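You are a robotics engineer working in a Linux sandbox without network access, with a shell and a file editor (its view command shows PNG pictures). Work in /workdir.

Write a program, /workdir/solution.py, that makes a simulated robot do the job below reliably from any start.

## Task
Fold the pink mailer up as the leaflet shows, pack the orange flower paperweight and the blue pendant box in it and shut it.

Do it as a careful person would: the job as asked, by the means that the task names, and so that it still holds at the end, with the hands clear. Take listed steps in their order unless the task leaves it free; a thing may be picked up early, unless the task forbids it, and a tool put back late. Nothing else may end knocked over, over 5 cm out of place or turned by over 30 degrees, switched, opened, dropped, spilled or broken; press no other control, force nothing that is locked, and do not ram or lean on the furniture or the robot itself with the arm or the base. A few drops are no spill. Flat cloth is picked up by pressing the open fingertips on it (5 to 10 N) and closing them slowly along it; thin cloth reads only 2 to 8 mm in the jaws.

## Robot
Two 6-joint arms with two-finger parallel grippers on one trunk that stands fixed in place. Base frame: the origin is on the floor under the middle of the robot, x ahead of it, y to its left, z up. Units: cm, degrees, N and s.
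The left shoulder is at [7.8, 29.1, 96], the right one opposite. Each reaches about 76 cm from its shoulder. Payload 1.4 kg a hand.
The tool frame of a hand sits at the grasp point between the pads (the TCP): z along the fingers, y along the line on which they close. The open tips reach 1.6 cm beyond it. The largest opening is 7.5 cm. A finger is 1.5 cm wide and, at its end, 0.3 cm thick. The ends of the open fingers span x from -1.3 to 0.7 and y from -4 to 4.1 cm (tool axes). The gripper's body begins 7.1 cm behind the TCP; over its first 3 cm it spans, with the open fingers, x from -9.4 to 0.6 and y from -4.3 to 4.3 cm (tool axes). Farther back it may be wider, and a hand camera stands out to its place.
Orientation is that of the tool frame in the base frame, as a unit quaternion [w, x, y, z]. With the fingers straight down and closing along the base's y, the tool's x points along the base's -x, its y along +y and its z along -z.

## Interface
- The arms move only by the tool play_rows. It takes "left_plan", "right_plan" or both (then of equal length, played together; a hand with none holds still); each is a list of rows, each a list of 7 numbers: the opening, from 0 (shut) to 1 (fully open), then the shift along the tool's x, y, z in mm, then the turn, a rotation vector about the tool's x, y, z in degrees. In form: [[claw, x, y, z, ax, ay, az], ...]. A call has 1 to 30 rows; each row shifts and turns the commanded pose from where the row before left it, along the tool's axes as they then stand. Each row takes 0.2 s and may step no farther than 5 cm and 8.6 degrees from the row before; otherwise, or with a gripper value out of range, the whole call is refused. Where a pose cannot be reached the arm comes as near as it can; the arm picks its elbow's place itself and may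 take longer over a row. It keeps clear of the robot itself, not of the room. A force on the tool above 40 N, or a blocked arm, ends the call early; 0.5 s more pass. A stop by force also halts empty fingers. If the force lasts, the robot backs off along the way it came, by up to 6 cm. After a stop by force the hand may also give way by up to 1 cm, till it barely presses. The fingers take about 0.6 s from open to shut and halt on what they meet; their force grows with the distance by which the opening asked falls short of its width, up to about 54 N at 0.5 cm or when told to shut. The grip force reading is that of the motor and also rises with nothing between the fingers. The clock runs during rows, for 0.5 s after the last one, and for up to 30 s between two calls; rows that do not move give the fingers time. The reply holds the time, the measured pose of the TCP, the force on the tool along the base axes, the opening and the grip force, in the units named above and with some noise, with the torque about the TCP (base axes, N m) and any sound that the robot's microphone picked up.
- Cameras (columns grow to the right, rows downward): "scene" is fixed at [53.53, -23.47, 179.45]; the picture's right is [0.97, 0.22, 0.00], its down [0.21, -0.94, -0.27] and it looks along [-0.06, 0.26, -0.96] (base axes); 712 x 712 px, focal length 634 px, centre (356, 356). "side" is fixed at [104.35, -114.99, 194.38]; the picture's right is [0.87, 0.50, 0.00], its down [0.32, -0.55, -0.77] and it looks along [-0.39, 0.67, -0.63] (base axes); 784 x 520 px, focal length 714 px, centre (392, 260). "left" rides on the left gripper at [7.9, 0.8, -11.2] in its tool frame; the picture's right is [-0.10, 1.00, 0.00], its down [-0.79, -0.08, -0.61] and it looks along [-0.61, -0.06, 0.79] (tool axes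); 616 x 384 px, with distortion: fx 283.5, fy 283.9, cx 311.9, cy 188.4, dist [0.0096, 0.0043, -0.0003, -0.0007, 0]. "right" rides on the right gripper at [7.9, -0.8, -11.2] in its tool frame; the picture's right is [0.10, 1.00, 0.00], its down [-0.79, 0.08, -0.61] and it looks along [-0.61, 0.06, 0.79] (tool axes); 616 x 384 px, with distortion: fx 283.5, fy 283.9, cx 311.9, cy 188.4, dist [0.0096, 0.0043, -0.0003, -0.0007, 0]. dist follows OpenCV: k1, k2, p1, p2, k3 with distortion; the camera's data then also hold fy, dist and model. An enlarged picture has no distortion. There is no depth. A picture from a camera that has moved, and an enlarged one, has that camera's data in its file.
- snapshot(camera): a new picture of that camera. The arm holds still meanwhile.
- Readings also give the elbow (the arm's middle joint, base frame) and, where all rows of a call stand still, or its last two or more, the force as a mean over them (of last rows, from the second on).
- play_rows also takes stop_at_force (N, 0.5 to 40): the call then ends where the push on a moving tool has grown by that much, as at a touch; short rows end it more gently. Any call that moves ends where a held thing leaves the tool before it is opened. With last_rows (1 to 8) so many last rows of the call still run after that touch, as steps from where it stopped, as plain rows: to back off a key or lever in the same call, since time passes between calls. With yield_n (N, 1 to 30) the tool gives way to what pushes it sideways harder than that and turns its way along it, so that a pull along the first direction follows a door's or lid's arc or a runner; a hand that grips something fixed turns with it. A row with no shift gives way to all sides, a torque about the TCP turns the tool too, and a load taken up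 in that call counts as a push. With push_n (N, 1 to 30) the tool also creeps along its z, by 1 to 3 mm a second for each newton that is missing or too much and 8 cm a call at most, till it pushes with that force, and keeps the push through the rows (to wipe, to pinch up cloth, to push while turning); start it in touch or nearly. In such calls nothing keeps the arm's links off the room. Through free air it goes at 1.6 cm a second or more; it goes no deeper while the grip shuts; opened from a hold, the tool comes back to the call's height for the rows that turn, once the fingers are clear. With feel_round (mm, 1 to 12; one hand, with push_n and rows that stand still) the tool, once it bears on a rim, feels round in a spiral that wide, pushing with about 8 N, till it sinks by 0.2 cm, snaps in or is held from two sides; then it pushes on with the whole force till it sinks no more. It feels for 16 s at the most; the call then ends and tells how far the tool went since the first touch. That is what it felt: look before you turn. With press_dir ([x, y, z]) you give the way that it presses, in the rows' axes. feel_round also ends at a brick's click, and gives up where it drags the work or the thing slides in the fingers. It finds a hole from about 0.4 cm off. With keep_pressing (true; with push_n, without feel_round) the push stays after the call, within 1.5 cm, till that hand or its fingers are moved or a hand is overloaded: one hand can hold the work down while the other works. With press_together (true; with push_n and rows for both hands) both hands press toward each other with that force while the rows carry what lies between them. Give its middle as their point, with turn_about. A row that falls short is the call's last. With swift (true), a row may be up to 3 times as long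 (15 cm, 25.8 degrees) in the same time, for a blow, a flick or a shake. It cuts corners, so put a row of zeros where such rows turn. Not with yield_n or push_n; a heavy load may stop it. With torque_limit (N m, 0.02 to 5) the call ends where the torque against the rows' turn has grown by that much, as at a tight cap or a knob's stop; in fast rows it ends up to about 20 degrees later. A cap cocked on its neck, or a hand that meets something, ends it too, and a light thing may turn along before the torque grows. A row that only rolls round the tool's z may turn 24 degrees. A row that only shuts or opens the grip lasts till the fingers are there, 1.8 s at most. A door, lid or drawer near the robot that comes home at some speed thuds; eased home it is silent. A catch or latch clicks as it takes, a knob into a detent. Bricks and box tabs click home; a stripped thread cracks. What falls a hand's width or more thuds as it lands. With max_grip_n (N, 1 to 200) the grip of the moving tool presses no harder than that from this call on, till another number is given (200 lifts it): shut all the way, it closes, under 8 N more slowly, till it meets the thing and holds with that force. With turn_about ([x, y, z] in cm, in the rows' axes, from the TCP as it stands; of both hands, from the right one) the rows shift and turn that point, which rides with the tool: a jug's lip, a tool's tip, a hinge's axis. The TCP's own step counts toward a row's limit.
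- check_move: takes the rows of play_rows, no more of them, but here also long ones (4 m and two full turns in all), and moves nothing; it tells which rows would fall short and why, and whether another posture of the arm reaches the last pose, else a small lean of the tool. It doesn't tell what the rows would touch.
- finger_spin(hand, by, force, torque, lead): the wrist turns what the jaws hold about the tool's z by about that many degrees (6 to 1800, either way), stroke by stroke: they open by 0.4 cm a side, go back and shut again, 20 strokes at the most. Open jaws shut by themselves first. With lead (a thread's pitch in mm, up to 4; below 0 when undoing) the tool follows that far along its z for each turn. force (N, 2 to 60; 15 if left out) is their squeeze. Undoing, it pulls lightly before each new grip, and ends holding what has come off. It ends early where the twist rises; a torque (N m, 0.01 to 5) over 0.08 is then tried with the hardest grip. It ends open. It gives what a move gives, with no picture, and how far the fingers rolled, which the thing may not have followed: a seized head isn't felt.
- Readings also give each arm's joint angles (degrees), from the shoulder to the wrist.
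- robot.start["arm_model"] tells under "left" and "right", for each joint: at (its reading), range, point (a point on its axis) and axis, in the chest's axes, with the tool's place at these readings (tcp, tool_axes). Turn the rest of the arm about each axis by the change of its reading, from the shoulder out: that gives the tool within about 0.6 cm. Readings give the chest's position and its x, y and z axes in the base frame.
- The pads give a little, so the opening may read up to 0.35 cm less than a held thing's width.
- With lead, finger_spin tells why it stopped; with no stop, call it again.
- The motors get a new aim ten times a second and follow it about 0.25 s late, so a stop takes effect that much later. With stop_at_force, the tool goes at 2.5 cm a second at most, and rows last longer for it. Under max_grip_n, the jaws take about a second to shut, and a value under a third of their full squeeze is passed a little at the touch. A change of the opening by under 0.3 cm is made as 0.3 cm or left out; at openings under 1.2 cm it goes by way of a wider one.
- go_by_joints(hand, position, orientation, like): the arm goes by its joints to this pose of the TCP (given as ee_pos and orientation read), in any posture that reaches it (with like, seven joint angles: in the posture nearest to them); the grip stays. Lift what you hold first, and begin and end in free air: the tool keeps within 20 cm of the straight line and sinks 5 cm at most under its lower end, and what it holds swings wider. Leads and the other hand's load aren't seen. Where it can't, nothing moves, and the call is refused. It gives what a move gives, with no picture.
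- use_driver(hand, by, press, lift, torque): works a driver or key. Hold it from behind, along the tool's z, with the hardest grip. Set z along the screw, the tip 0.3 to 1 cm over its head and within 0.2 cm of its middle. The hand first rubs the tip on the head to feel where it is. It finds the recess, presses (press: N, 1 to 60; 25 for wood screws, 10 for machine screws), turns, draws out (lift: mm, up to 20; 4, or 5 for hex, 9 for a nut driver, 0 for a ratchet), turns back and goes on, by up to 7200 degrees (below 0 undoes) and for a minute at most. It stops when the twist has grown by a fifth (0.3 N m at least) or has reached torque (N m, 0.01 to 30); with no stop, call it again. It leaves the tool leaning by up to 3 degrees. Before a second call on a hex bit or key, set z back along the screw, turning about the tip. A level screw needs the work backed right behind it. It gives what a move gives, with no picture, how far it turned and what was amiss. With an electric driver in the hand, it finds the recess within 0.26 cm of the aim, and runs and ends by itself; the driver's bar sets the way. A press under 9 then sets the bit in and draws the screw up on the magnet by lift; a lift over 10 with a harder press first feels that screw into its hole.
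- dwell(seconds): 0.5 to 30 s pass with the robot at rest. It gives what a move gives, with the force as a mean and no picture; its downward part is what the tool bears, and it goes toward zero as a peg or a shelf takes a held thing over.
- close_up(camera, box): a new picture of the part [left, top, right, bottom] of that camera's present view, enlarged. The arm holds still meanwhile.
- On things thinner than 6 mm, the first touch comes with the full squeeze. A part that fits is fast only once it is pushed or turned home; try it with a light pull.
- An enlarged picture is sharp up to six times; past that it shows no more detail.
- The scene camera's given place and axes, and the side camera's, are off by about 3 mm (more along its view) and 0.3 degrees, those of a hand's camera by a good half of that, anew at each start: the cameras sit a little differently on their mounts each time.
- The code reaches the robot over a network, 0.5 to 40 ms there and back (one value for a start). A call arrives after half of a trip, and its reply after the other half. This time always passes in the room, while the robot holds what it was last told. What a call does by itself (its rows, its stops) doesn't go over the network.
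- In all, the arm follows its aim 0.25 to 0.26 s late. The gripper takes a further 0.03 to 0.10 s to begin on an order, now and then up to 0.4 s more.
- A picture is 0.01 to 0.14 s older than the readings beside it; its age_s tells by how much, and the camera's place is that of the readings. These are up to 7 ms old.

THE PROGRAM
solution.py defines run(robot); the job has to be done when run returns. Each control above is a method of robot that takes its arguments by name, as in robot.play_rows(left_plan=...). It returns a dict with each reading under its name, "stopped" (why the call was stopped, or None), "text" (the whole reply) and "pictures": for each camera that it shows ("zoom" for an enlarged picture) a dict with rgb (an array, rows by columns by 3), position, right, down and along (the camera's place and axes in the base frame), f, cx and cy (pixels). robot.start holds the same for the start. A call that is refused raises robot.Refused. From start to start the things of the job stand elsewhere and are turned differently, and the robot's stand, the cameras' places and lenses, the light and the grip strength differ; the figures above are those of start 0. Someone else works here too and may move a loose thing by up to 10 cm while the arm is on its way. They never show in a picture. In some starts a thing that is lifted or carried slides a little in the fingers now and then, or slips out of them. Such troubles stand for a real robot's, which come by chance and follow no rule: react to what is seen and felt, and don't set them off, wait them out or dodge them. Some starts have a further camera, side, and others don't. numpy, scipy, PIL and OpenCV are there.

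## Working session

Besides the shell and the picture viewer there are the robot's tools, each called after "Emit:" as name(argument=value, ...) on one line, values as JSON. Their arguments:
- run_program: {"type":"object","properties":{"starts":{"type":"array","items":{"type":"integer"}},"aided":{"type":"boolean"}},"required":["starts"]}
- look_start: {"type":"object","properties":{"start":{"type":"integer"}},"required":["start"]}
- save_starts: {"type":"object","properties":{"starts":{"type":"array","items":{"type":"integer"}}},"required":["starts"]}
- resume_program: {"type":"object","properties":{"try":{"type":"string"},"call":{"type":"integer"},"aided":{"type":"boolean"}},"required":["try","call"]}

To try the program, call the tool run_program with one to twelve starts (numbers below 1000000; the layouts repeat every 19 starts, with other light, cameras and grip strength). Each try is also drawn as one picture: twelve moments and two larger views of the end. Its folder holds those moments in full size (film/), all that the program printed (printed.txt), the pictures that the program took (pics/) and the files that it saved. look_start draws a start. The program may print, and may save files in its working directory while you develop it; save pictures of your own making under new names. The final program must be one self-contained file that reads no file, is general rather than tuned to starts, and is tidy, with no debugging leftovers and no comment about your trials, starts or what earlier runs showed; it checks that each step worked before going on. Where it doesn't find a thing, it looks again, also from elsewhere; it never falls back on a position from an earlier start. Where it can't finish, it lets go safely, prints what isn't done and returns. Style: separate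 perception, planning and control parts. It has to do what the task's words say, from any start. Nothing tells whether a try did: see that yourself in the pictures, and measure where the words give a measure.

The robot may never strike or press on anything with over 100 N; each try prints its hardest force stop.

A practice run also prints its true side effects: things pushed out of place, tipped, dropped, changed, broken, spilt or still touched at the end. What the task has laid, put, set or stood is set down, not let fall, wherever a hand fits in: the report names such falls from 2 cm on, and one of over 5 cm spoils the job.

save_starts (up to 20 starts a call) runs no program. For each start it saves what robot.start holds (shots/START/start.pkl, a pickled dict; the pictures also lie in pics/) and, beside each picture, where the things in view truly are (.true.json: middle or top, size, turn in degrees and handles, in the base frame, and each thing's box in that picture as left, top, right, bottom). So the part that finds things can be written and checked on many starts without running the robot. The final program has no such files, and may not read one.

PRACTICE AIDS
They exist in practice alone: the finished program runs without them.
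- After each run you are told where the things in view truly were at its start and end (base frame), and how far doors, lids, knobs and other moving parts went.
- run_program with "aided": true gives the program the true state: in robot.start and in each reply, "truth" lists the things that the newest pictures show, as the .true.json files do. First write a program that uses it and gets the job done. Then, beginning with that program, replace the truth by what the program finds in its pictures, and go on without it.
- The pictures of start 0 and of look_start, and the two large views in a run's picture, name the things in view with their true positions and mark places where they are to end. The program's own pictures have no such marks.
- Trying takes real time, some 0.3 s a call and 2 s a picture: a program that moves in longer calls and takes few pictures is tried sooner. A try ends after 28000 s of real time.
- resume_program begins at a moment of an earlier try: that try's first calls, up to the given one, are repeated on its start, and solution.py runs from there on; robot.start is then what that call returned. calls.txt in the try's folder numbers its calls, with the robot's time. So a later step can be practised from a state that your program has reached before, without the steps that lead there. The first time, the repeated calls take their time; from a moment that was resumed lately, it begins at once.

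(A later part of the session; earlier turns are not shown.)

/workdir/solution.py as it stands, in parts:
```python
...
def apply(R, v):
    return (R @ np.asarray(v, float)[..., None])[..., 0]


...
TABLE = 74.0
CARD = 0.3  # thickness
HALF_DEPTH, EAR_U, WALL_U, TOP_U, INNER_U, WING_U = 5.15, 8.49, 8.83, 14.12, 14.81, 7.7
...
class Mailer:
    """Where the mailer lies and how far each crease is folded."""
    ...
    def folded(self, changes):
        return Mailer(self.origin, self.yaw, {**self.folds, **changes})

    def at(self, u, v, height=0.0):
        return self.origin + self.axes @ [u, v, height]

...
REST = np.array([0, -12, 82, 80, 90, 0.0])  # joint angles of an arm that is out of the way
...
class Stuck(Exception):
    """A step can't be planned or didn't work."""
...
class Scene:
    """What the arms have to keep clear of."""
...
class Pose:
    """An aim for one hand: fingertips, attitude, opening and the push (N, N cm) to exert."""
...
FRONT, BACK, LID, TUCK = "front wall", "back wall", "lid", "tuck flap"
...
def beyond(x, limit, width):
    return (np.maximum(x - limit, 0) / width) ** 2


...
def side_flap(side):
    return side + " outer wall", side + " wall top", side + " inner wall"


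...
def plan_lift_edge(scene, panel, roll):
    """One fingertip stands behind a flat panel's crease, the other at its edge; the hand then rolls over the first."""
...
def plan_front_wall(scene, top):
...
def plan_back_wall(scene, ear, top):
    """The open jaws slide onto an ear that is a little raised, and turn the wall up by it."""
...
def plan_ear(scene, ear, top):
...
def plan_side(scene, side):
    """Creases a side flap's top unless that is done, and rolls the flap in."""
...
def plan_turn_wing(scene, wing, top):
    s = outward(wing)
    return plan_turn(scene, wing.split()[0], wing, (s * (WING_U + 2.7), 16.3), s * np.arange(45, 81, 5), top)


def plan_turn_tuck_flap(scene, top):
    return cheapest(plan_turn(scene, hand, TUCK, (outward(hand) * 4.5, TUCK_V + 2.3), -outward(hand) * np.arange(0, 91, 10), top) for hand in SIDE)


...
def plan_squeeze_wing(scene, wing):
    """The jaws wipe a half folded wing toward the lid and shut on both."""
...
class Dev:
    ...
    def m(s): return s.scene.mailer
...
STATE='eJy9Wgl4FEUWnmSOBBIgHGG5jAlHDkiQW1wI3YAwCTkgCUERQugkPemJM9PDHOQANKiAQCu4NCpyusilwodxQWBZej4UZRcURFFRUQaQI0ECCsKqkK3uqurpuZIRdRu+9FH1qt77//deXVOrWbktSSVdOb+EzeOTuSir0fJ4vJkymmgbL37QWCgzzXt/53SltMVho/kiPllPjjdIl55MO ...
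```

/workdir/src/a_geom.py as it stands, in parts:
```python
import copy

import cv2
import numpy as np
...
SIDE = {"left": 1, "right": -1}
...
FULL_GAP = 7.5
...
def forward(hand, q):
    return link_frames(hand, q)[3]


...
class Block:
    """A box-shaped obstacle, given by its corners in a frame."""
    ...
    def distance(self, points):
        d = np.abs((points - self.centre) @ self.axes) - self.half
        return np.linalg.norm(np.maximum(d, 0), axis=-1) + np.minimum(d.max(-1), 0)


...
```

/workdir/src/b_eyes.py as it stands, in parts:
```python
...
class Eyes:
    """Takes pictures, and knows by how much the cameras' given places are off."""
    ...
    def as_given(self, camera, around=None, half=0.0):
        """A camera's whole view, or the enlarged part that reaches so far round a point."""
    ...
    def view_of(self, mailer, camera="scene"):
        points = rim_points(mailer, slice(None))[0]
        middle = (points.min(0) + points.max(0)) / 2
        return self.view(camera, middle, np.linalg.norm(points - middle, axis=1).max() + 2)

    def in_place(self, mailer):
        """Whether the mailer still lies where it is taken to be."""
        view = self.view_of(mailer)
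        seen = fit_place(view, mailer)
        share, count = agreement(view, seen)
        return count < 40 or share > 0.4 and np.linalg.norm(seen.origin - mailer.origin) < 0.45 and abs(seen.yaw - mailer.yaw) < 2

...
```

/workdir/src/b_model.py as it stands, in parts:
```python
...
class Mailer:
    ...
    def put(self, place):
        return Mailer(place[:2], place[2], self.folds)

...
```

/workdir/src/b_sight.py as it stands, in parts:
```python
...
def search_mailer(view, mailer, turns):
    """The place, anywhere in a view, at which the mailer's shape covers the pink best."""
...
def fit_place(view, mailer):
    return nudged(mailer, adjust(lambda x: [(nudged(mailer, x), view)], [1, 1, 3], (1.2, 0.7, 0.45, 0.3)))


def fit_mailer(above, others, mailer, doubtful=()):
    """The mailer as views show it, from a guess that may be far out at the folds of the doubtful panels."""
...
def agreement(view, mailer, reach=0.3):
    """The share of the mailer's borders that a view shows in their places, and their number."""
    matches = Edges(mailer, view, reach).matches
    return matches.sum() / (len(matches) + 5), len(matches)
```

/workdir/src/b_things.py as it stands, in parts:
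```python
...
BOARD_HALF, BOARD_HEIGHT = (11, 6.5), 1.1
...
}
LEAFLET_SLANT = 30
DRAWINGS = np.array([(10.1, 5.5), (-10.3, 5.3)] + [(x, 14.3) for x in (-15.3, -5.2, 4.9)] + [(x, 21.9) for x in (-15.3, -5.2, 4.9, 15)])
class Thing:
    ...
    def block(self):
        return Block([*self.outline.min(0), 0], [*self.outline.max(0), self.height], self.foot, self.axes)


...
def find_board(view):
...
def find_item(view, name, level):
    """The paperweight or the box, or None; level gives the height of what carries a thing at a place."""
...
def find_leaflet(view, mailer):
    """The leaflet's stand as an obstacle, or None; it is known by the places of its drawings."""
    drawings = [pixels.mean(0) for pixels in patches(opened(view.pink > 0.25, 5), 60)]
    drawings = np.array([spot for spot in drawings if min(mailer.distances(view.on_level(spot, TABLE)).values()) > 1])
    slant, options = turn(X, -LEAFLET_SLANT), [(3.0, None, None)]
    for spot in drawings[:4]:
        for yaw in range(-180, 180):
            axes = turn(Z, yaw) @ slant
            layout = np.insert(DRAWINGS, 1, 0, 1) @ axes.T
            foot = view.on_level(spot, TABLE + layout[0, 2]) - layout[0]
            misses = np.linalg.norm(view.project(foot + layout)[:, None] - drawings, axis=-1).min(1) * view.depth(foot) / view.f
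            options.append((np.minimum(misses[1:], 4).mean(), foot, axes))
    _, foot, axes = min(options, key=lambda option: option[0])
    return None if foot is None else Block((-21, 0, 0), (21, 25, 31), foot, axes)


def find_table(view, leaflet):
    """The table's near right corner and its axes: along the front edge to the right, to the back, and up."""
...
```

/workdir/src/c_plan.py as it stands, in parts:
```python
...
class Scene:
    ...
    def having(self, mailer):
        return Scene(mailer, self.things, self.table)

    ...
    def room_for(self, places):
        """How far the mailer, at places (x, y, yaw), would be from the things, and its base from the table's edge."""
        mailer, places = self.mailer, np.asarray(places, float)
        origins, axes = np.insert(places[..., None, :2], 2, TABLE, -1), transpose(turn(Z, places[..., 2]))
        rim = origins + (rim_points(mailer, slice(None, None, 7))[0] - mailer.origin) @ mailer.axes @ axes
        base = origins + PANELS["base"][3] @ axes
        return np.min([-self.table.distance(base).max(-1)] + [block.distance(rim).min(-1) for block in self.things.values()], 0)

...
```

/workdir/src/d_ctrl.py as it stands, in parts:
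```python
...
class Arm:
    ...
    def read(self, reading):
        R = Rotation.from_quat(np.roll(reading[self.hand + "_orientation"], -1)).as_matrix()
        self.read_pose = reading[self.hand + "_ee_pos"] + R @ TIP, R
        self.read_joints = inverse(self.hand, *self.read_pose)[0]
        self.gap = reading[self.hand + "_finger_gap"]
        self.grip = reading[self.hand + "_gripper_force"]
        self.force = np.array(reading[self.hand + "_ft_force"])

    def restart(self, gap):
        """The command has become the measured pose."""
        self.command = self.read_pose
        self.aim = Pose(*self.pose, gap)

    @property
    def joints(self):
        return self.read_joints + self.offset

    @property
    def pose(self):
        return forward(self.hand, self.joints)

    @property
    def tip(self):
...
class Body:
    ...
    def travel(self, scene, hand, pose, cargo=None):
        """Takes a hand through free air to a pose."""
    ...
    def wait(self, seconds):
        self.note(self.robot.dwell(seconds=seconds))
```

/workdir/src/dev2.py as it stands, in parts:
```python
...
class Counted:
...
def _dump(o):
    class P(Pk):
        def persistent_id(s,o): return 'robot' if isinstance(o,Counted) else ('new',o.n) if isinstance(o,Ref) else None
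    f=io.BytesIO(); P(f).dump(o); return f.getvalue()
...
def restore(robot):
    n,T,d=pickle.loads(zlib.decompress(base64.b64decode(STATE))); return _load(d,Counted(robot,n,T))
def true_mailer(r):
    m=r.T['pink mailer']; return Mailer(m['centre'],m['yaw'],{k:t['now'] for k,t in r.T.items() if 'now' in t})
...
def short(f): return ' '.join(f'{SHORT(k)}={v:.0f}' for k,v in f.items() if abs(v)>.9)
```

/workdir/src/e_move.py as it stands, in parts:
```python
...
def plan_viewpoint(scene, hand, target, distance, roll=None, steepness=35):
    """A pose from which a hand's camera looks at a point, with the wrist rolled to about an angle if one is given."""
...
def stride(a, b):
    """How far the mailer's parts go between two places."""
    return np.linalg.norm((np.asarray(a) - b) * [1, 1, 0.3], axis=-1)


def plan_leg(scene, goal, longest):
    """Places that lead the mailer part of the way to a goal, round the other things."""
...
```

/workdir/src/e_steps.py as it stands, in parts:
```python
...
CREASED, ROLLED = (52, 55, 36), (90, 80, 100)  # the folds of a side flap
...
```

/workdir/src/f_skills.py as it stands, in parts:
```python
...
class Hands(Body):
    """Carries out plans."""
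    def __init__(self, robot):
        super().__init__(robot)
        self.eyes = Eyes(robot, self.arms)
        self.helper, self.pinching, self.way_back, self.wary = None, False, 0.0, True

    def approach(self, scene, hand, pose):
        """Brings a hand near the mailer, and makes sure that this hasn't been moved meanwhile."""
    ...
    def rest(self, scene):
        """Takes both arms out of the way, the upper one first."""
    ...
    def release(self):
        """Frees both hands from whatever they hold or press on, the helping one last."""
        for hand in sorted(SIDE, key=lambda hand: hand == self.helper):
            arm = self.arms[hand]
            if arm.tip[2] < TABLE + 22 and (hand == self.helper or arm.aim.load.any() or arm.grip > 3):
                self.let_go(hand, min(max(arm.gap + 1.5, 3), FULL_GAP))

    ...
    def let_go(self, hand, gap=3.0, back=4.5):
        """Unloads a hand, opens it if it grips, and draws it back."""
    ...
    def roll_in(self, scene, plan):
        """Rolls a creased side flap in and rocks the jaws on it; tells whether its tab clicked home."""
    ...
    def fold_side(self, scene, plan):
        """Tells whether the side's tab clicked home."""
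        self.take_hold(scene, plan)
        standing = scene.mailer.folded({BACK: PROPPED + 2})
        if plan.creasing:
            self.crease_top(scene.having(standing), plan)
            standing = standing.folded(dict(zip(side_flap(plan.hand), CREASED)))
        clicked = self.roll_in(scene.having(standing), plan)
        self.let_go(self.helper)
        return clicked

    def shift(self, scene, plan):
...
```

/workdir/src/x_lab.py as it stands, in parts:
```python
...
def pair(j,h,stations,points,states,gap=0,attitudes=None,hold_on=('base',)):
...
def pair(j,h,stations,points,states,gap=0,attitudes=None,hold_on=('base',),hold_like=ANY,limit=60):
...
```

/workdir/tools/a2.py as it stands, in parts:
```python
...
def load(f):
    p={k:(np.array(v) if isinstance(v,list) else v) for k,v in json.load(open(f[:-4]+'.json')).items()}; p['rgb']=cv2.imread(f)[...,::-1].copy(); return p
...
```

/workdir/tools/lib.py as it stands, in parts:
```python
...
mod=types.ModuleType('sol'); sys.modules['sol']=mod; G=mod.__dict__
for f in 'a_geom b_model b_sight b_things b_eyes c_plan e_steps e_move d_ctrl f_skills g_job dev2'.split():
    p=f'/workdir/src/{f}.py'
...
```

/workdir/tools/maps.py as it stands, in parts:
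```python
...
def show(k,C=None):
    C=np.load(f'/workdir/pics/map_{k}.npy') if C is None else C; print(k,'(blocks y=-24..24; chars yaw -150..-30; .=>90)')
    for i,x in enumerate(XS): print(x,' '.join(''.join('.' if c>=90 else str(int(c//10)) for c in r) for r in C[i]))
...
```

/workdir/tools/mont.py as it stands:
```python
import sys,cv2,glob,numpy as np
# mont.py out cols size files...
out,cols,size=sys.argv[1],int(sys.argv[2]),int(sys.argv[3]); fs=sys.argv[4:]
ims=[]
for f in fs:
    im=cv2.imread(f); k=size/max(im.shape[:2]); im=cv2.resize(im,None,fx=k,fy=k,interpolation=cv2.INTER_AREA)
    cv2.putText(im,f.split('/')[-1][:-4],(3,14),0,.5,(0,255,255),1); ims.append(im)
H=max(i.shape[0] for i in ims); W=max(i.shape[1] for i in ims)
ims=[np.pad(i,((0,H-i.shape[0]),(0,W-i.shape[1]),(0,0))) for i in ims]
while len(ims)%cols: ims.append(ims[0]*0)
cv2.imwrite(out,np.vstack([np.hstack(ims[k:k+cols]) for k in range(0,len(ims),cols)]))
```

```bash
cd /workdir; cat > src/e_order.py <<'E'


# ============================================================================ planning: what comes next, and where

FLAT_PLACE, TRAY_PLACE, LID_PLACE = (38, 12, -78), (43, 14, -82), (44, 12, -80)  # where the arms reach well
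EASY, FAIR, RISKY = 45, 70, 130  # costs of plans
RAISED = 7  # the fold from which a fingertip fits under a panel's edge


class Step:
    """One thing to do to the mailer: its planner, the skill that carries the plan out, and the folds that it should leave."""

    def __init__(self, name, planner, skill, folds, place):
        self.name, self.planner, self.skill, self.folds, self.place = name, planner, skill, folds, np.array(place, float)


def find_place(scene, planner, favourite):
    """A free place for the mailer, near a favourite one, at which a step is easy; else the least hard one."""
    places = favourite + np.array([(x, y, yaw) for x in range(-12, 7, 2) for y in range(-36, 13, 3) for yaw in range(-32, 33, 8)])
    room = scene.room_for(places)
    rank = np.linalg.norm((places - favourite) * [1, 0.5, 0.35], axis=1) + beyond(-room, -4, 1.2) + np.where(room < 1, np.inf, 0)
    tried = [(np.inf, scene.mailer.place)]
    while len(tried) < 24 and min(cost for cost, _ in tried) > EASY + len(tried) and np.isfinite(rank.min()):
        place = places[rank.argmin()]
        tried.append((planner(scene.having(scene.mailer.put(place))).cost, place))
        rank += 8 * np.exp(-(stride(places, place) / 4.5) ** 2)
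        rank[(places == place).all(1)] = np.inf
    return min(tried, key=lambda option: option[0])[1]


def lift_step(panel, roll):
    return Step(f"raise the edge of the {panel}", lambda scene: plan_lift_edge(scene, panel, roll), "lift_edge", {panel: 16}, FLAT_PLACE)


def front_wall_step(folds, tries):
    name = "fold up the front wall"
    if folds[FRONT] < RAISED:
        return lift_step(FRONT, 42)
    if folds[FRONT] < 83:
        return Step(name, lambda scene: plan_front_wall(scene, 157 + 3 * min(tries[name], 2)), "sweep", {FRONT: 88}, FLAT_PLACE)
    return None


def back_wall_step(folds, tries):
    ear, top = "left back ear", 52 if folds[BACK] < 14 else 88
    if folds[BACK] > 34:
        return None
    if folds[ear] < RAISED and folds[BACK] < 14:
        return lift_step(ear, 36)
    return Step(f"fold the back wall to {top} degrees", lambda scene: plan_back_wall(scene, ear, top), "turn_by_ear", {BACK: 0.48 * top, ear: 28}, FLAT_PLACE)


def ear_step(folds, tries):
    for side in SIDE:
        if sum(folds[panel] for panel in side_flap(side)) < RAISED:
            return lift_step(side + " inner wall", 40)
    for ear in ("left front ear", "right front ear", "left back ear", "right back ear"):
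        if folds[ear] < 76:
            name = "fold in the " + ear
            return Step(name, lambda scene: plan_ear(scene, ear, 152 + 4 * min(tries[name], 2)), "sweep", {ear: 89}, TRAY_PLACE)
    return None


def side_step(folds, tries, locked):
    for side in ("right", "left"):
        name, (outer, top, inner) = f"roll in the {side} side", side_flap(side)
        if sum(folds[panel] for panel in side_flap(side)) < RAISED:
            return lift_step(inner, 40)
        if folds[outer] < 80 or folds[top] + folds[inner] < 160 or side not in locked and tries[name] < 2:
            return Step(name, lambda scene: plan_side(scene, side), "fold_side", {BACK: 90, **dict(zip(side_flap(side), ROLLED))}, TRAY_PLACE)
    return None


def wing_step(folds, tries):
    for wing in ("left lid wing", "right lid wing"):
        if folds[wing] < 45:
            return Step("bend the " + wing, lambda scene: plan_turn_wing(scene, wing, 108), "turn_flap", {wing: 62}, LID_PLACE)
        if folds[wing] < 80:
            return Step("fold in the " + wing, lambda scene: plan_squeeze_wing(scene, wing), "squeeze_flap", {wing: 90}, LID_PLACE)
    return None


def lid_step(folds, tries):
    if folds[LID] > 83:
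        return None
    if folds[LID] < 20 and folds[TUCK] < 35:
        return Step("bend the tuck flap", lambda scene: plan_turn_tuck_flap(scene, 90), "turn_flap", {TUCK: 49}, LID_PLACE)
    if folds[LID] < 20:
        return Step("fold in the tuck flap", plan_squeeze_tuck_flap, "squeeze_flap", {LID: 34, TUCK: 84}, LID_PLACE)
    return Step("shut the lid", plan_shut, "shut_lid", {LID: 91, TUCK: 88}, LID_PLACE)
E
cat > src/g_job.py <<'E'


# ============================================================================ the job


class Job:
    """Looks, chooses the next step, has it done, and looks again."""

    def __init__(self, robot):
        self.hands = Hands(robot)
        self.eyes, self.scene = self.hands.eyes, None
        self.board, self.items = None, {}

    @property
    def mailer(self):
        return self.scene.mailer

    def stages(self):
        return [
            ("find the things", self.get_ready),
            ("fold up the front wall", lambda: self.work_through(front_wall_step)),
            ("fold up the back wall", lambda: self.work_through(back_wall_step)),
            ("fold in the ears", lambda: self.work_through(ear_step)),
            ("roll in the sides", lambda: self.work_through(lambda folds, tries: side_step(folds, tries, self.hands.locked))),
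            ("pack the paperweight and the pendant box", self.pack),
            ("fold in the lid's wings", lambda: self.work_through(wing_step)),
            ("tuck the lid in", lambda: self.work_through(lid_step)),
        ]

    # ---------------------------------------------------------------- looking

    def level(self, point):
        """The height of what would carry an item at a place."""
        on_board = self.board and self.board.block().distance(np.r_[point[:2], TABLE]) < 0.3
        return TABLE + (BOARD_HEIGHT if on_board else CARD if self.in_tray(point) else 0)

    def in_tray(self, point):
        return (np.abs((point - self.mailer.origin) @ self.mailer.axes)[:2] < [WALL_U, HALF_DEPTH]).all()

    def note_item(self, item):
        if item:
            self.items[item.name] = item
            self.scene.things[item.name] = item.block()
        return item

    def note_surroundings(self, view):
        """Takes in whatever a view from above shows of the leaflet, the table, the board and the items."""
        things = self.scene.things
        leaflet = find_leaflet(view, self.mailer)
        if leaflet:
            corner, axes = find_table(view, leaflet)
            things.update(leaflet=leaflet, wall=Block((-TABLE_WIDTH - 30, -10, 0), (-TABLE_WIDTH, 80, 120), corner, axes))
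            self.scene.table = Block((-TABLE_WIDTH, 0, -99), (0, 60, 99), corner, axes)
        self.board = find_board(view) or self.board
        if self.board:
            things["board"] = self.board.block()
        for name in SEATS:
            self.note_item(find_item(view, name, self.level))

    def survey(self):
        """Finds everything from above, and swings the arms about where they hide something."""
        for swing in (0, -35, 30):
            for hand in SIDE:
                self.hands.travel(self.scene, hand, Pose(*forward(hand, REST + [swing, 0, 0, 0, 0, 0]), FULL_GAP))
            view = self.eyes.view("scene")
            self.scene.mailer = fit_place(view, search_mailer(view, self.mailer, range(-180, 180, 4)))
            self.note_surroundings(view)
            if self.scene.table and self.board and len(self.items) == len(SEATS) and agreement(view, self.mailer, 0.5)[0] > 0.4:
                return
        if not self.scene.table:
            raise Stuck("the table and the leaflet aren't to be seen")

    def calibrate(self):
        """Looks at the flat blank with each hand's camera in several postures, and learns where the hands truly are."""
        for _ in range(3):
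            self.hands.rest(self.scene)
            self.scene.mailer = self.find_mailer(self.eyes.view_of(self.mailer))[0]
            shots = [("scene", self.eyes.as_given("scene", self.mailer.at(0, 6), 27))]
            for hand in SIDE:
                for roll, spot in ((-80, (-3, 2)), (-30, (4, 6)), (20, (-4, 6)), (70, (3, 0))):
                    plan = plan_viewpoint(self.scene, hand, self.mailer.at(*spot), 27, roll)
                    if plan.cost < FAIR:
                        self.hands.travel(self.scene, hand, plan.poses[0])
                        self.hands.wait(0.5)
                        shots.append((hand, self.eyes.as_given(hand)))
                self.hands.rest(self.scene)
            if self.eyes.in_place(self.mailer):
                offsets, fits = self.eyes.calibrate(self.mailer, shots)
                for hand, arm in self.hands.arms.items():
                    arm.set_offset(offsets[hand])
                if min(fits) > 0.45:
                    return
        raise Stuck("the hands' cameras don't agree on where the mailer lies")

    def get_ready(self):
        self.scene = Scene(Mailer((40, 0), -90), {})
        self.survey()
        self.calibrate()
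        self.look()
        self.note_surroundings(self.eyes.view("scene"))

    def find_mailer(self, view):
        """The mailer's place as a view from above shows it, and that view; a new one if it has been moved out of it."""
        mailer = fit_place(view, self.mailer)
        if agreement(view, mailer)[0] > 0.6:
            return mailer, view
        whole = self.eyes.view("scene")
        found = fit_place(whole, search_mailer(whole, self.mailer, range(-100, 101, 4)))
        again = self.eyes.view_of(found)
        return max((mailer, view), (fit_place(again, found), again), key=lambda pair: agreement(pair[1], pair[0])[0])

    def look(self, doubtful=()):
        """Takes the arms out of the way and sees how the mailer lies and is folded, and where the items are."""
        self.hands.rest(self.scene)
        mailer, above = self.find_mailer(self.eyes.view_of(self.mailer))
        self.scene.mailer = fit_mailer(above, [self.eyes.view_of(mailer, hand) for hand in SIDE], mailer, doubtful)
        loose = [name for name in SEATS if not self.is_packed(name)]
        if loose:
            view = self.eyes.view("scene")
            for name in loose:
                self.note_item(find_item(view, name, self.level))

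    # ---------------------------------------------------------------- folding

    def move_mailer(self, goal):
        """Takes the mailer toward a place, leg by leg: by its front wall if that stands, else by pressing on it."""
        standing = self.mailer.folds[FRONT] > 60
        planner, skill = (plan_shift, self.hands.shift) if standing else (plan_drag, self.hands.drag)
        for _ in range(10):
            if stride(self.mailer.place, goal) < 2:
                return
            for longest in (16, 8, 4):
                places = plan_leg(self.scene, goal, longest)
                plan = planner(self.scene, places)
                if plan.cost < FAIR:
                    break
            if plan.cost > RISKY:
                return
            skill(self.scene, plan)
            self.scene.mailer = self.mailer.put(places[-1])
            self.look()

    def make_room(self, planner, favourite):
        """A plan for a step, for which the mailer is first moved if it has to be."""
        plan = planner(self.scene)
        for _ in range(2):
            if plan.cost > FAIR and self.mailer.folds[LID] < 20:
                self.move_mailer(find_place(self.scene, planner, favourite))
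                plan = planner(self.scene)
        if plan.cost > RISKY:
            raise Stuck("the arms can't get at it")
        return plan

    def attempt(self, step):
        try:
            getattr(self.hands, step.skill)(self.scene, self.make_room(step.planner, step.place))
            self.scene.mailer = self.mailer.folded(step.folds)
        except Stuck as trouble:
            print(f"Trying to {step.name}: {trouble}")
            self.hands.release()
        self.look(step.folds)

    def work_through(self, next_step):
        """Takes steps, each chosen by the folds as they are seen, till none is left."""
        tries = Counter()
        while step := next_step(self.mailer.folds, tries):
            if tries[step.name] == 5:
                raise Stuck(f"failed to {step.name}")
            self.hands.wary = tries[step.name] < 3
            self.attempt(step)
            tries[step.name] += 1

    # ---------------------------------------------------------------- packing

    def is_packed(self, name):
        return name in self.packed

    packed = ()

    def pack(self):
        pass


def run(robot):
    job = Job(robot)
    stages = job.stages()
    for done, (_, stage) in enumerate(stages):
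        try:
            stage()
        except Stuck as trouble:
            job.hands.release()
            job.hands.rest(job.scene)
            print(f"Stopped: {trouble}. Not done: " + "; ".join(name for name, _ in stages[done:]) + ".")
            return
    print("The mailer is folded, packed and shut.")
E
python3 - <<'E'
p='/workdir/src/a_geom.py'; s=open(p).read()
s=s.replace("import copy\n","import copy\nfrom collections import Counter\n"); open(p,'w').write(s)
p='/workdir/src/b_things.py'; s=open(p).read()
s=s.replace("LEAFLET_SLANT = 30","LEAFLET_SLANT, TABLE_WIDTH = 30, 111").replace("for yaw in range(-180, 180):","for yaw in range(-170, -9):"); open(p,'w').write(s)
p='/workdir/src/d_ctrl.py'; s=open(p).read()
s=s.replace('''    @property
    def joints(self):''','''    def set_offset(self, offset):
        """The joints truly stand this far from their readings."""
        aim = self.aim_joints + offset - self.offset
        self.offset, self.aim = offset, Pose(*forward(self.hand, aim), self.aim.gap)

    @property
    def joints(self):''',1); open(p,'w').write(s)
p='/workdir/src/f_skills.py'; s=open(p).read()
s=s.replace('''        """Tells whether the side's tab clicked home."""
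''','').replace('''        clicked = self.roll_in(scene.having(standing), plan)
        self.let_go(self.helper)
        return clicked
''','''        if self.roll_in(scene.having(standing), plan):
            self.locked.add(plan.hand)
        self.let_go(self.helper)
''').replace("None, False, 0.0, True\n","None, False, 0.0, True\n        self.locked = set()  # the sides whose tabs have clicked home\n"); open(p,'w').write(s)
p='/workdir/src/g_job.py'; s=open(p).read()
s=s.replace("getattr(self.hands, step.skill)(self.scene, self.make_room(step.planner, step.place))","plan = self.make_room(step.planner, step.place)\n            getattr(self.hands, step.skill)(self.scene, plan)"); open(p,'w').write(s)
E
cat > src/dev4.py <<'E'

import time as _time
def mark(job,name):
    r=job.hands.robot
    open(f'mark_{r.n}.pkl','wb').write(zlib.compress(pickle.dumps((r.n,r.T,_dump(job))))); print('MARK',r.n,name,'stage',job.at,'t',r.t,'real %.0f'%(_time.time()-T0))
T0=_time.time()
class Enough(Exception): pass
class DevJob(Job):
    def look(s,doubtful=()):
        t0=_time.process_time(); Job.look(s,doubtful); m=s.mailer; T=s.hands.robot.T
        print('LOOK',m.place,short(m.folds),'cpu %.1f'%(_time.process_time()-t0))
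        if 'pink mailer' in T:
            t=true_mailer(s.hands.robot); print('TRUE',t.place,short(t.folds),'| err',m.place-t.place,short({k:m.folds[k]-v for k,v in t.folds.items() if abs(m.folds[k]-v)>3}))
        mark(s,'')
        s.looks=getattr(s,'looks',0)+1
        if s.looks>=LOOKS: raise Enough
    def make_room(s,planner,fav):
        p=Job.make_room(s,planner,fav); print('  plan',p.hand,round(p.cost)); return p
    def move_mailer(s,goal): print('  move to',goal); Job.move_mailer(s,goal)
    def attempt(s,step): print('STEP',step.name); Job.attempt(s,step)
def spy(cls,name,show):
    f=getattr(cls,name) if not isinstance(cls,dict) else cls[name]
    def g(*a,**k):
        t=_time.process_time(); r=f(*a,**k); print('  ',name,show(a,r),'cpu %.1f'%(_time.process_time()-t)); return r
    cls.__setitem__(name,g) if isinstance(cls,dict) else setattr(cls,name,g)
spy(Eyes,'calibrate',lambda a,r:(r[0],np.array(r[1]),a[0].errors))
spy(globals(),'plan_drag',lambda a,r:(a[1][-1],round(r.cost,1),[(p[1].tip-a[0].mailer.origin)@a[0].mailer.axes for p in(r.poses,r.hold_poses) if p]))
spy(globals(),'plan_shift',lambda a,r:(a[1][-1],r.hand,round(r.cost,1)))
spy(globals(),'find_place',lambda a,r:r)
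def _inp(self,mailer):
    view=self.view_of(mailer); seen=fit_place(view,mailer); print('   in_place',seen.place-mailer.place,'%.2f %d'%agreement(view,seen)); self.view_of=lambda m:view
    r=_inp0(self,mailer); del self.view_of; return r
_inp0=Eyes.in_place; Eyes.in_place=_inp
LOOKS,UNTIL,FROM=999,99,None
def prepare(job): pass
def run(robot):
    if STATE: job=restore(robot); job.looks=0
    else: job=DevJob(Counted(robot)); job.at=0
    if FROM is not None: job.at=FROM
    try:
        prepare(job)
        for k,(name,stage) in enumerate(job.stages()):
            if job.at<=k<=UNTIL: job.at=k; print('STAGE',name); stage()
    except Stuck as e: print('STUCK',e); job.hands.release()
    except Enough: pass
E
cat > b4.sh <<'E'
#!/bin/bash
# b4.sh 'python lines' [run call]   dev build of the whole job
cd /workdir
( cat src/{a_geom,b_model,b_sight,b_things,b_eyes,c_plan,e_steps,e_move,e_order,d_ctrl,f_skills,g_job}.py
if [ "$1" != final ]; then cat src/dev2.py src/dev4.py; echo "$1"
if [ -n "$2" ]; then echo "STATE='$(base64 -w0 runs/$2/mark_$3.pkl)'"; grep "MARK $3 " runs/$2/printed.txt >&2; else echo STATE=None; fi; fi ) > solution.py
python3 -c "import ast;ast.parse(open('solution.py').read())"; python3 -m pyflakes solution.py 2>/dev/null | head
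E
chmod +x b4.sh; sed -i "s/e_steps e_move d_ctrl/e_steps e_move e_order d_ctrl/" tools/lib.py; ./b4.sh 'UNTIL=0'; cat /tmp/maps.log
```

```text
liftF 0.05
liftLE 0.05
K52 0.76
K88 1.64
liftLI 0.05
```

```bash
cd /workdir; cat > tools/off2.py <<'E'
"""offline: solution.py with a kinematic robot that shows the start pictures (catches typos only)"""
import pickle,sys,numpy as np,time,os,types
os.chdir('/tmp'); mod=types.ModuleType('sol'); sys.modules['sol']=mod; G=mod.__dict__
exec(compile(open('/workdir/solution.py').read(),'solution.py','exec'),G)
from scipy.spatial.transform import Rotation as Ro
class Fake:
    Refused=RuntimeError
    def __init__(s,n): s.start=pickle.load(open(f'/workdir/shots/{n}/start.pkl','rb')); s.r=dict(s.start)
    def play_rows(s,**kw):
        for h in('left','right'):
            if h+'_plan' in kw:
                assert 0<len(kw[h+'_plan'])<=30
                p=np.array(s.r[h+'_ee_pos'],float); R=Ro.from_quat(np.roll(s.r[h+'_orientation'],-1))
                for row in kw[h+'_plan']:
                    assert np.linalg.norm(row[1:4])<=50 and np.linalg.norm(row[4:])<=8.6
                    p=p+R.apply(row[1:4])/10; R=R*Ro.from_rotvec(row[4:],degrees=True)
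                s.r.update({h+'_ee_pos':p,h+'_orientation':np.roll(R.as_quat(),1),h+'_finger_gap':max(row[0]*7.5,.3)})
        return s.r
    def dwell(s,seconds): return s.r
    def snapshot(s,camera): return s.start
    def close_up(s,camera,box): return {'pictures':{'zoom':s.start['pictures'][camera]}}
if __name__=='__main__':
    t=time.time(); G['run'](Fake(sys.argv[1] if sys.argv[1:] else 9)); print('cpu',round(time.time()-t,1))
E
timeout 300 python3 tools/off2.py 9
```

```text
STAGE find the things
   in_place [ 0.  0. -0.] 0.75 497
   calibrate ({'left': array([ 0.58,  0.36, -0.36,  1.22,  0.63, -3.56]), 'right': array([ 0.52,  0.35, -0.06,  1.4 ,  1.16,  0.4 ])}, array([0.84, 0.76, 0.76, 0.76, 0.76, 0.81, 0.81, 0.81, 0.81]), {'scene': array([-0.2 , -0.09,  0.36,  0.02, -0.14, -0.03]), 'left': array([-0.  ,  0.05,  0.  ,  0.01, -0.01,  0.01]), 'right': array([ 0.01,  0.03,  0.01,  0.01,  0.  , -0.  ])}) cpu 7.7
LOOK [ 41.32  21.34 -85.56]  cpu 1.3
MARK 38  stage 0 t 0.0 real 16
cpu 16.2
```

Emit:
run_program(starts=[9,14,12], aided=true)

```text
start 9: the program ran to its end; ended at 51 s after 39 calls; force stops 0; side effects: none; picture: runs/081_start9/film.png
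truly, at the start (base frame, cm): pink mailer middle [41.8, 21.4, 74.1], turned -86.0 degrees; orange flower paperweight middle [52.8, -17.4, 76.2], turned -56.0 degrees; pink mailer inside top [42.2, 21.4, 74.3], turned -86.0 degrees; blue pendant box middle [61.5, -11.5, 76.1], turned -51.0 degrees; pink mailer front wall middle [34.1, 20.8, 74.1], turned to 0.0 degrees (shut 90.0, open 0.0); pink mailer left front ear middle [33.4, 31.5, 74.1], turned to -0.0 degrees (shut 90.0, open 0.0); pink mailer right front ear middle [35.0, 10.1, 74.1], turned to -0.0 degrees (shut 90.0, open 0.0); pink mailer left outer wall middle [41.0, 32.8, 74.1], turned to -0.0 degrees (shut 90.0, open 0.0); pink mailer right outer wall middle [42.7, 9.9, 74.1], turned to -0.0 degrees (shut 90.0, open 0.0); pink mailer left wall top middle [40.8, 35.8, 74.1], turned to -0.0 degrees (shut 90.0, open 0.0); pink mailer back wall middle [49.6, 21.9, 74.1], turned to -0.0 degrees (shut 90.0, open 0.0); pink mailer left inner wall middle [40.6, 38.7, 74.1], turned to -0.0 degrees (shut 90.0, open 0.0); pink mailer right wall top middle [42.9, 6.9, 74.1], turned to -0.0 degrees (shut 90.0, open 0.0); pink mailer left back ear middle [48.7, 32.6, 74.1], turned to 0.0 degrees (shut 90.0, open 0.0); pink mailer right back ear middle [50.3, 11.2, 74.1], turned to 0.0 degrees (shut 90.0, open 0.0); pink mailer right inner wall middle [43.1, 4.0, 74.1], turned to -0.0 degrees (shut 90.0, open 0.0)
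truly, at the end (base frame, cm): pink mailer middle [41.8, 21.4, 74.1], turned -86.0 degrees; orange flower paperweight middle [52.8, -17.4, 76.2], turned -56.0 degrees; pink mailer inside top [42.2, 21.4, 74.3], turned -86.0 degrees; blue pendant box middle [61.5, -11.5, 76.1], turned -51.0 degrees; pink mailer left front ear middle [33.4, 31.5, 74.1], turned to -0.0 degrees (shut 90.0, open 0.0); pink mailer left wall top middle [40.8, 35.8, 74.1], turned to -0.0 degrees (shut 90.0, open 0.0); pink mailer left inner wall middle [40.6, 38.7, 74.1], turned to -0.0 degrees (shut 90.0, open 0.0); pink mailer left outer wall middle [41.0, 32.8, 74.1], turned to -0.0 degrees (shut 90.0, open 0.0); pink mailer front wall middle [34.1, 20.8, 74.1], turned to 0.0 degrees (shut 90.0, open 0.0); pink mailer left back ear middle [48.7, 32.6, 74.1], turned to 0.0 degrees (shut 90.0, open 0.0); pink mailer back wall middle [49.6, 21.9, 74.1], turned to -0.0 degrees (shut 90.0, open 0.0); pink mailer right front ear middle [35.0, 10.1, 74.1], turned to -0.0 degrees (shut 90.0, open 0.0); pink mailer left lid wing middle [56.6, 32.1, 74.1], turned to 0.0 degrees (shut 90.0, open 0.0); pink mailer right outer wall middle [42.7, 9.9, 74.1], turned to -0.0 degrees (shut 90.0, open 0.0); pink mailer right wall top middle [42.9, 6.9, 74.1], turned to -0.0 degrees (shut 90.0, open 0.0); pink mailer lid middle [57.3, 22.5, 74.1], turned to -0.0 degrees (shut 90.0, open 0.0)
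truly, parts that move: pink mailer front wall turns from 90 (shut) to 0 (open) degrees: 0 at the start, 0 to 0 on the way, 0 at the end; pink mailer left front ear turns from 90 (shut) to 0 (open) degrees: -0 at the start, -0 to -0 on the way, -0 at the end; pink mailer right front ear turns from 90 (shut) to 0 (open) degrees: -0 at the start, -0 to -0 on the way, -0 at the end; pink mailer left outer wall turns from 90 (shut) to 0 (open) degrees: -0 at the start, -0 to -0 on the way, -0 at the end; pink mailer right outer wall turns from 90 (shut) to 0 (open) degrees: -0 at the start, -0 to -0 on the way, -0 at the end; pink mailer left wall top turns from 90 (shut) to 0 (open) degrees: -0 at the start, -0 to -0 on the way, -0 at the end; pink mailer back wall turns from 90 (shut) to 0 (open) degrees: -0 at the start, -0 to -0 on the way, -0 at the end; pink mailer left inner wall turns from 90 (shut) to 0 (open) degrees: -0 at the start, -0 to -0 on the way, -0 at the end
STAGE find the things
   in_place [-0. -0.  0.] 0.82 570
   calibrate ({'left': array([ 0.32, -1.  ,  2.09, -0.15,  0.8 , -4.1 ]), 'right': array([ 1.28,  0.32, -0.41,  2.16,  3.09,  0.43])}, array([0.88, 0.65, 0.78, 0.7 , 0.74, 0.63, 0.79, 0.74, 0.74]), {'scene': array([-0.36, -0.39,  0.66,  0.16, -0.19,  0.13]), 'left': array([ 0.  ,  0.15, -0.04, -0.14, -0.06, -0.03]), 'right': array([-0.06, -0.06,  0.44, -0.02,  0.12,  0.11])}) cpu 5.8
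LOOK [ 40.89  21.78 -85.72] FW=2 BW=-1 RFE=-2 RLW=-1 LFE=-1 cpu 1.4
TRUE [ 41.8  21.4 -86. ]  | err [-0.91  0.38  0.28] 
MARK 38  stage 0 t 0 real 52

start 14: the program ran to its end; ended at 53 s after 39 calls; force stops 0; side effects: none; picture: runs/081_start14/film.png
truly, at the start (base frame, cm): pink mailer middle [22.6, 9.7, 74.1], turned -50.0 degrees; orange flower paperweight middle [57.6, 11.7, 76.2], turned 161.0 degrees; pink mailer inside top [22.9, 10.0, 74.3], turned -50.0 degrees; blue pendant box middle [54.2, 1.8, 76.1], turned 166.0 degrees; pink mailer right inner wall middle [33.7, -3.6, 74.1], turned to 0.0 degrees (shut 90.0, open 0.0); pink mailer right wall top middle [31.8, -1.4, 74.1], turned to 0.0 degrees (shut 90.0, open 0.0); pink mailer right outer wall middle [29.9, 0.9, 74.1], turned to -0.0 degrees (shut 90.0, open 0.0); pink mailer right front ear middle [23.5, -3.4, 74.1], turned to -0.0 degrees (shut 90.0, open 0.0); pink mailer lid middle [34.4, 19.6, 74.1], turned to -0.0 degrees (shut 90.0, open 0.0); pink mailer tuck flap middle [40.0, 24.2, 74.1], turned to -0.0 degrees (shut 90.0, open 0.0); pink mailer back wall middle [28.6, 14.7, 74.1], turned to -0.0 degrees (shut 90.0, open 0.0); pink mailer left lid wing middle [28.4, 27.0, 74.1], turned to 0.0 degrees (shut 90.0, open 0.0); pink mailer right back ear middle [35.3, 6.4, 74.1], turned to 0.0 degrees (shut 90.0, open 0.0); pink mailer right lid wing middle [40.6, 12.2, 74.1], turned to 0.0 degrees (shut 90.0, open 0.0); pink mailer left back ear middle [21.6, 22.9, 74.1], turned to 0.0 degrees (shut 90.0, open 0.0); pink mailer front wall middle [16.6, 4.8, 74.1], turned to -0.0 degrees (shut 90.0, open 0.0)
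truly, at the end (base frame, cm): pink mailer middle [22.6, 9.7, 74.1], turned -50.0 degrees; orange flower paperweight middle [57.6, 11.7, 76.2], turned 161.0 degrees; pink mailer inside top [22.9, 10.0, 74.3], turned -50.0 degrees; blue pendant box middle [54.2, 1.8, 76.1], turned 166.0 degrees; pink mailer left lid wing middle [28.4, 27.0, 74.1], turned to 0.0 degrees (shut 90.0, open 0.0); pink mailer left back ear middle [21.6, 22.9, 74.1], turned to 0.0 degrees (shut 90.0, open 0.0); pink mailer tuck flap middle [40.0, 24.2, 74.1], turned to -0.0 degrees (shut 90.0, open 0.0); pink mailer lid middle [34.4, 19.6, 74.1], turned to -0.0 degrees (shut 90.0, open 0.0); pink mailer left inner wall middle [11.5, 23.1, 74.1], turned to 0.0 degrees (shut 90.0, open 0.0); pink mailer left wall top middle [13.3, 20.9, 74.1], turned to -0.0 degrees (shut 90.0, open 0.0); pink mailer back wall middle [28.6, 14.7, 74.1], turned to -0.0 degrees (shut 90.0, open 0.0); pink mailer left outer wall middle [15.2, 18.6, 74.1], turned to -0.0 degrees (shut 90.0, open 0.0); mailer leaflet middle [60.3, 42.7, 87.3], turned -56.0 degrees; pink mailer right lid wing middle [40.6, 12.2, 74.1], turned to 0.0 degrees (shut 90.0, open 0.0); pink mailer left front ear middle [9.8, 13.1, 74.1], turned to -0.0 degrees (shut 90.0, open 0.0); pink mailer right back ear middle [35.3, 6.4, 74.1], turned to 0.0 degrees (shut 90.0, open 0.0)
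truly, parts that move: pink mailer right inner wall turns from 90 (shut) to 0 (open) degrees: 0 at the start, 0 to 0 on the way, 0 at the end; pink mailer right wall top turns from 90 (shut) to 0 (open) degrees: 0 at the start, 0 to 0 on the way, 0 at the end; pink mailer right outer wall turns from 90 (shut) to 0 (open) degrees: -0 at the start, -0 to -0 on the way, -0 at the end; pink mailer right front ear turns from 90 (shut) to 0 (open) degrees: -0 at the start, -0 to -0 on the way, -0 at the end; pink mailer lid turns from 90 (shut) to 0 (open) degrees: -0 at the start, -0 to -0 on the way, -0 at the end; pink mailer tuck flap turns from 90 (shut) to 0 (open) degrees: -0 at the start, -0 to -0 on the way, -0 at the end; pink mailer back wall turns from 90 (shut) to 0 (open) degrees: -0 at the start, -0 to -0 on the way, -0 at the end; pink mailer left lid wing turns from 90 (shut) to 0 (open) degrees: 0 at the start, 0 to 0 on the way, 0 at the end
STAGE find the things
   in_place [-0.   -0.   -0.01] 0.64 343
   calibrate ({'left': array([-1.8 ,  0.52,  1.1 ,  1.77, -1.36,  0.67]), 'right': array([ 1.6 , -0.18,  1.26, -0.99,  0.97,  2.87])}, array([0.72, 0.61, 0.53, 0.52, 0.49, 0.69, 0.59, 0.56, 0.64]), {'scene': array([ 0.14, -0.52,  0.89,  0.35,  0.04, -0.32]), 'left': array([-0.12, -0.04,  0.12, -0.14, -0.14, -0.08]), 'right': array([-0.05,  0.09, -0.18, -0.2 ,  0.11,  0.11])}) cpu 6.0
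LOOK [ 21.45   9.85 -50.01] FW=3 LLW=1 cpu 1.3
TRUE [ 22.6   9.7 -50. ]  | err [-1.15  0.15 -0.01] 
MARK 38  stage 0 t 0 real 57

start 12: the program ran to its end; ended at 51 s after 39 calls; force stops 0; side effects: none; picture: runs/081_start12/film.png
truly, at the start (base frame, cm): pink mailer middle [32.3, 10.8, 74.1], turned -57.0 degrees; orange flower paperweight middle [54.6, -11.0, 76.2], turned -41.0 degrees; pink mailer inside top [32.6, 11.1, 74.3], turned -57.0 degrees; blue pendant box middle [61.6, -3.1, 76.1], turned -36.0 degrees; pink mailer back wall middle [38.8, 15.1, 74.1], turned to -0.0 degrees (shut 90.0, open 0.0); pink mailer left back ear middle [32.7, 24.0, 74.1], turned to 0.0 degrees (shut 90.0, open 0.0); pink mailer lid middle [45.1, 19.3, 74.1], turned to -0.0 degrees (shut 90.0, open 0.0); pink mailer left outer wall middle [25.9, 20.4, 74.1], turned to -0.0 degrees (shut 90.0, open 0.0); pink mailer right front ear middle [31.8, -2.3, 74.1], turned to -0.0 degrees (shut 90.0, open 0.0); pink mailer left lid wing middle [39.9, 27.4, 74.1], turned to 0.0 degrees (shut 90.0, open 0.0); pink mailer left wall top middle [24.3, 22.9, 74.1], turned to -0.0 degrees (shut 90.0, open 0.0); pink mailer right back ear middle [44.6, 6.1, 74.1], turned to 0.0 degrees (shut 90.0, open 0.0); pink mailer front wall middle [25.8, 6.6, 74.1], turned to 0.0 degrees (shut 90.0, open 0.0); pink mailer right inner wall middle [41.8, -3.7, 74.1], turned to -0.0 degrees (shut 90.0, open 0.0); pink mailer right wall top middle [40.2, -1.3, 74.1], turned to -0.0 degrees (shut 90.0, open 0.0); pink mailer left inner wall middle [22.7, 25.3, 74.1], turned to -0.0 degrees (shut 90.0, open 0.0)
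truly, at the end (base frame, cm): pink mailer middle [32.3, 10.8, 74.1], turned -57.0 degrees; orange flower paperweight middle [54.6, -11.0, 76.2], turned -41.0 degrees; pink mailer inside top [32.6, 11.1, 74.3], turned -57.0 degrees; blue pendant box middle [61.6, -3.1, 76.1], turned -36.0 degrees; pink mailer left inner wall middle [22.7, 25.3, 74.1], turned to -0.0 degrees (shut 90.0, open 0.0); pink mailer left back ear middle [32.7, 24.0, 74.1], turned to 0.0 degrees (shut 90.0, open 0.0); pink mailer left wall top middle [24.3, 22.9, 74.1], turned to -0.0 degrees (shut 90.0, open 0.0); pink mailer left lid wing middle [39.9, 27.4, 74.1], turned to 0.0 degrees (shut 90.0, open 0.0); pink mailer left outer wall middle [25.9, 20.4, 74.1], turned to -0.0 degrees (shut 90.0, open 0.0); mailer leaflet middle [52.2, 44.5, 87.3], turned -52.0 degrees; pink mailer left front ear middle [19.9, 15.6, 74.1], turned to -0.0 degrees (shut 90.0, open 0.0); pink mailer back wall middle [38.8, 15.1, 74.1], turned to -0.0 degrees (shut 90.0, open 0.0); pink mailer lid middle [45.1, 19.3, 74.1], turned to -0.0 degrees (shut 90.0, open 0.0); pink mailer tuck flap middle [51.2, 23.4, 74.1], turned to -0.0 degrees (shut 90.0, open 0.0); pink mailer front wall middle [25.8, 6.6, 74.1], turned to 0.0 degrees (shut 90.0, open 0.0); pink mailer right front ear middle [31.8, -2.3, 74.1], turned to -0.0 degrees (shut 90.0, open 0.0)
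truly, parts that move: pink mailer back wall turns from 90 (shut) to 0 (open) degrees: -0 at the start, -0 to -0 on the way, -0 at the end; pink mailer left back ear turns from 90 (shut) to 0 (open) degrees: 0 at the start, 0 to 0 on the way, 0 at the end; pink mailer lid turns from 90 (shut) to 0 (open) degrees: -0 at the start, -0 to -0 on the way, -0 at the end; pink mailer left outer wall turns from 90 (shut) to 0 (open) degrees: -0 at the start, -0 to -0 on the way, -0 at the end; pink mailer right front ear turns from 90 (shut) to 0 (open) degrees: -0 at the start, -0 to -0 on the way, -0 at the end; pink mailer left lid wing turns from 90 (shut) to 0 (open) degrees: 0 at the start, 0 to 0 on the way, 0 at the end; pink mailer left wall top turns from 90 (shut) to 0 (open) degrees: -0 at the start, -0 to -0 on the way, -0 at the end; pink mailer right back ear turns from 90 (shut) to 0 (open) degrees: 0 at the start, 0 to 0 on the way, 0 at the end
STAGE find the things
   in_place [-0.   -0.01  0.  ] 0.75 541
   calibrate ({'left': array([ 0.8 , -1.29,  2.59, -1.7 ,  1.49, -0.26]), 'right': array([0.6 , 0.12, 0.37, 1.74, 1.67, 3.54])}, array([0.86, 0.77, 0.72, 0.66, 0.67, 0.69, 0.74, 0.67, 0.63]), {'scene': array([-0.52,  0.16,  0.62, -0.22, -0.31,  0.03]), 'left': array([-0.06,  0.32,  0.15, -0.24, -0.07, -0.03]), 'right': array([ 0.1 ,  0.01,  0.3 ,  0.05, -0.01, -0.02])}) cpu 5.8
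LOOK [ 31.41  11.14 -56.32] FW=-2 BW=-1 L=1 RBE=-1 RLW=-2 LFE=1 LBE=1 LLW=1 cpu 1.3
TRUE [ 32.3  10.8 -57. ]  | err [-0.89  0.34  0.68] 
MARK 38  stage 0 t 0 real 56
```

```bash
cd /workdir; ls runs/081_start9/pics | head -50 | tr '\n' ' '; ls -la --time-style=full-iso runs/081_start*/printed.txt runs/081_start9/pics/00[01]*json| cut -c30-; cat /tmp/maps.log; python3 tools/mont.py pics/m.png 4 460 $(ls runs/081_start14/pics/*.png | sed -n 5,20p)
```

```text
000_left.json 000_left.png 000_right.json 000_right.png 000_scene.json 000_scene.png 000_side.json 000_side.png 003_scene.json 003_scene.png 004_zoom.json 004_zoom.png 005_zoom.json 005_zoom.png 008_left.json 008_left.png 012_left.json 012_left.png 015_left.json 015_left.png 019_left.json 019_left.png 025_right.json 025_right.png 028_right.json 028_right.png 032_right.json 032_right.png 035_right.json 035_right.png 038_zoom.json 038_zoom.png 042_zoom.json 042_zoom.png 043_zoom.json 043_zoom.png 044_zoom.json 044_zoom.png 045_scene.json 045_scene.png 046_scene.json 046_scene.png 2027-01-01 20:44:17.630368246 +0000 runs/081_start12/printed.txt
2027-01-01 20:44:18.534987292 +0000 runs/081_start14/printed.txt
1970-01-01 00:00:00.000000000 +0000 runs/081_start9/pics/000_left.json
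1970-01-01 00:00:00.000000000 +0000 runs/081_start9/pics/000_right.json
1970-01-01 00:00:00.000000000 +0000 runs/081_start9/pics/000_scene.json
1970-01-01 00:00:00.000000000 +0000 runs/081_start9/pics/000_side.json
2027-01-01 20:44:14.370770531 +0000 runs/081_start9/printed.txt
liftF 0.05
liftLE 0.05
K52 0.76
K88 1.64
liftLI 0.05
```

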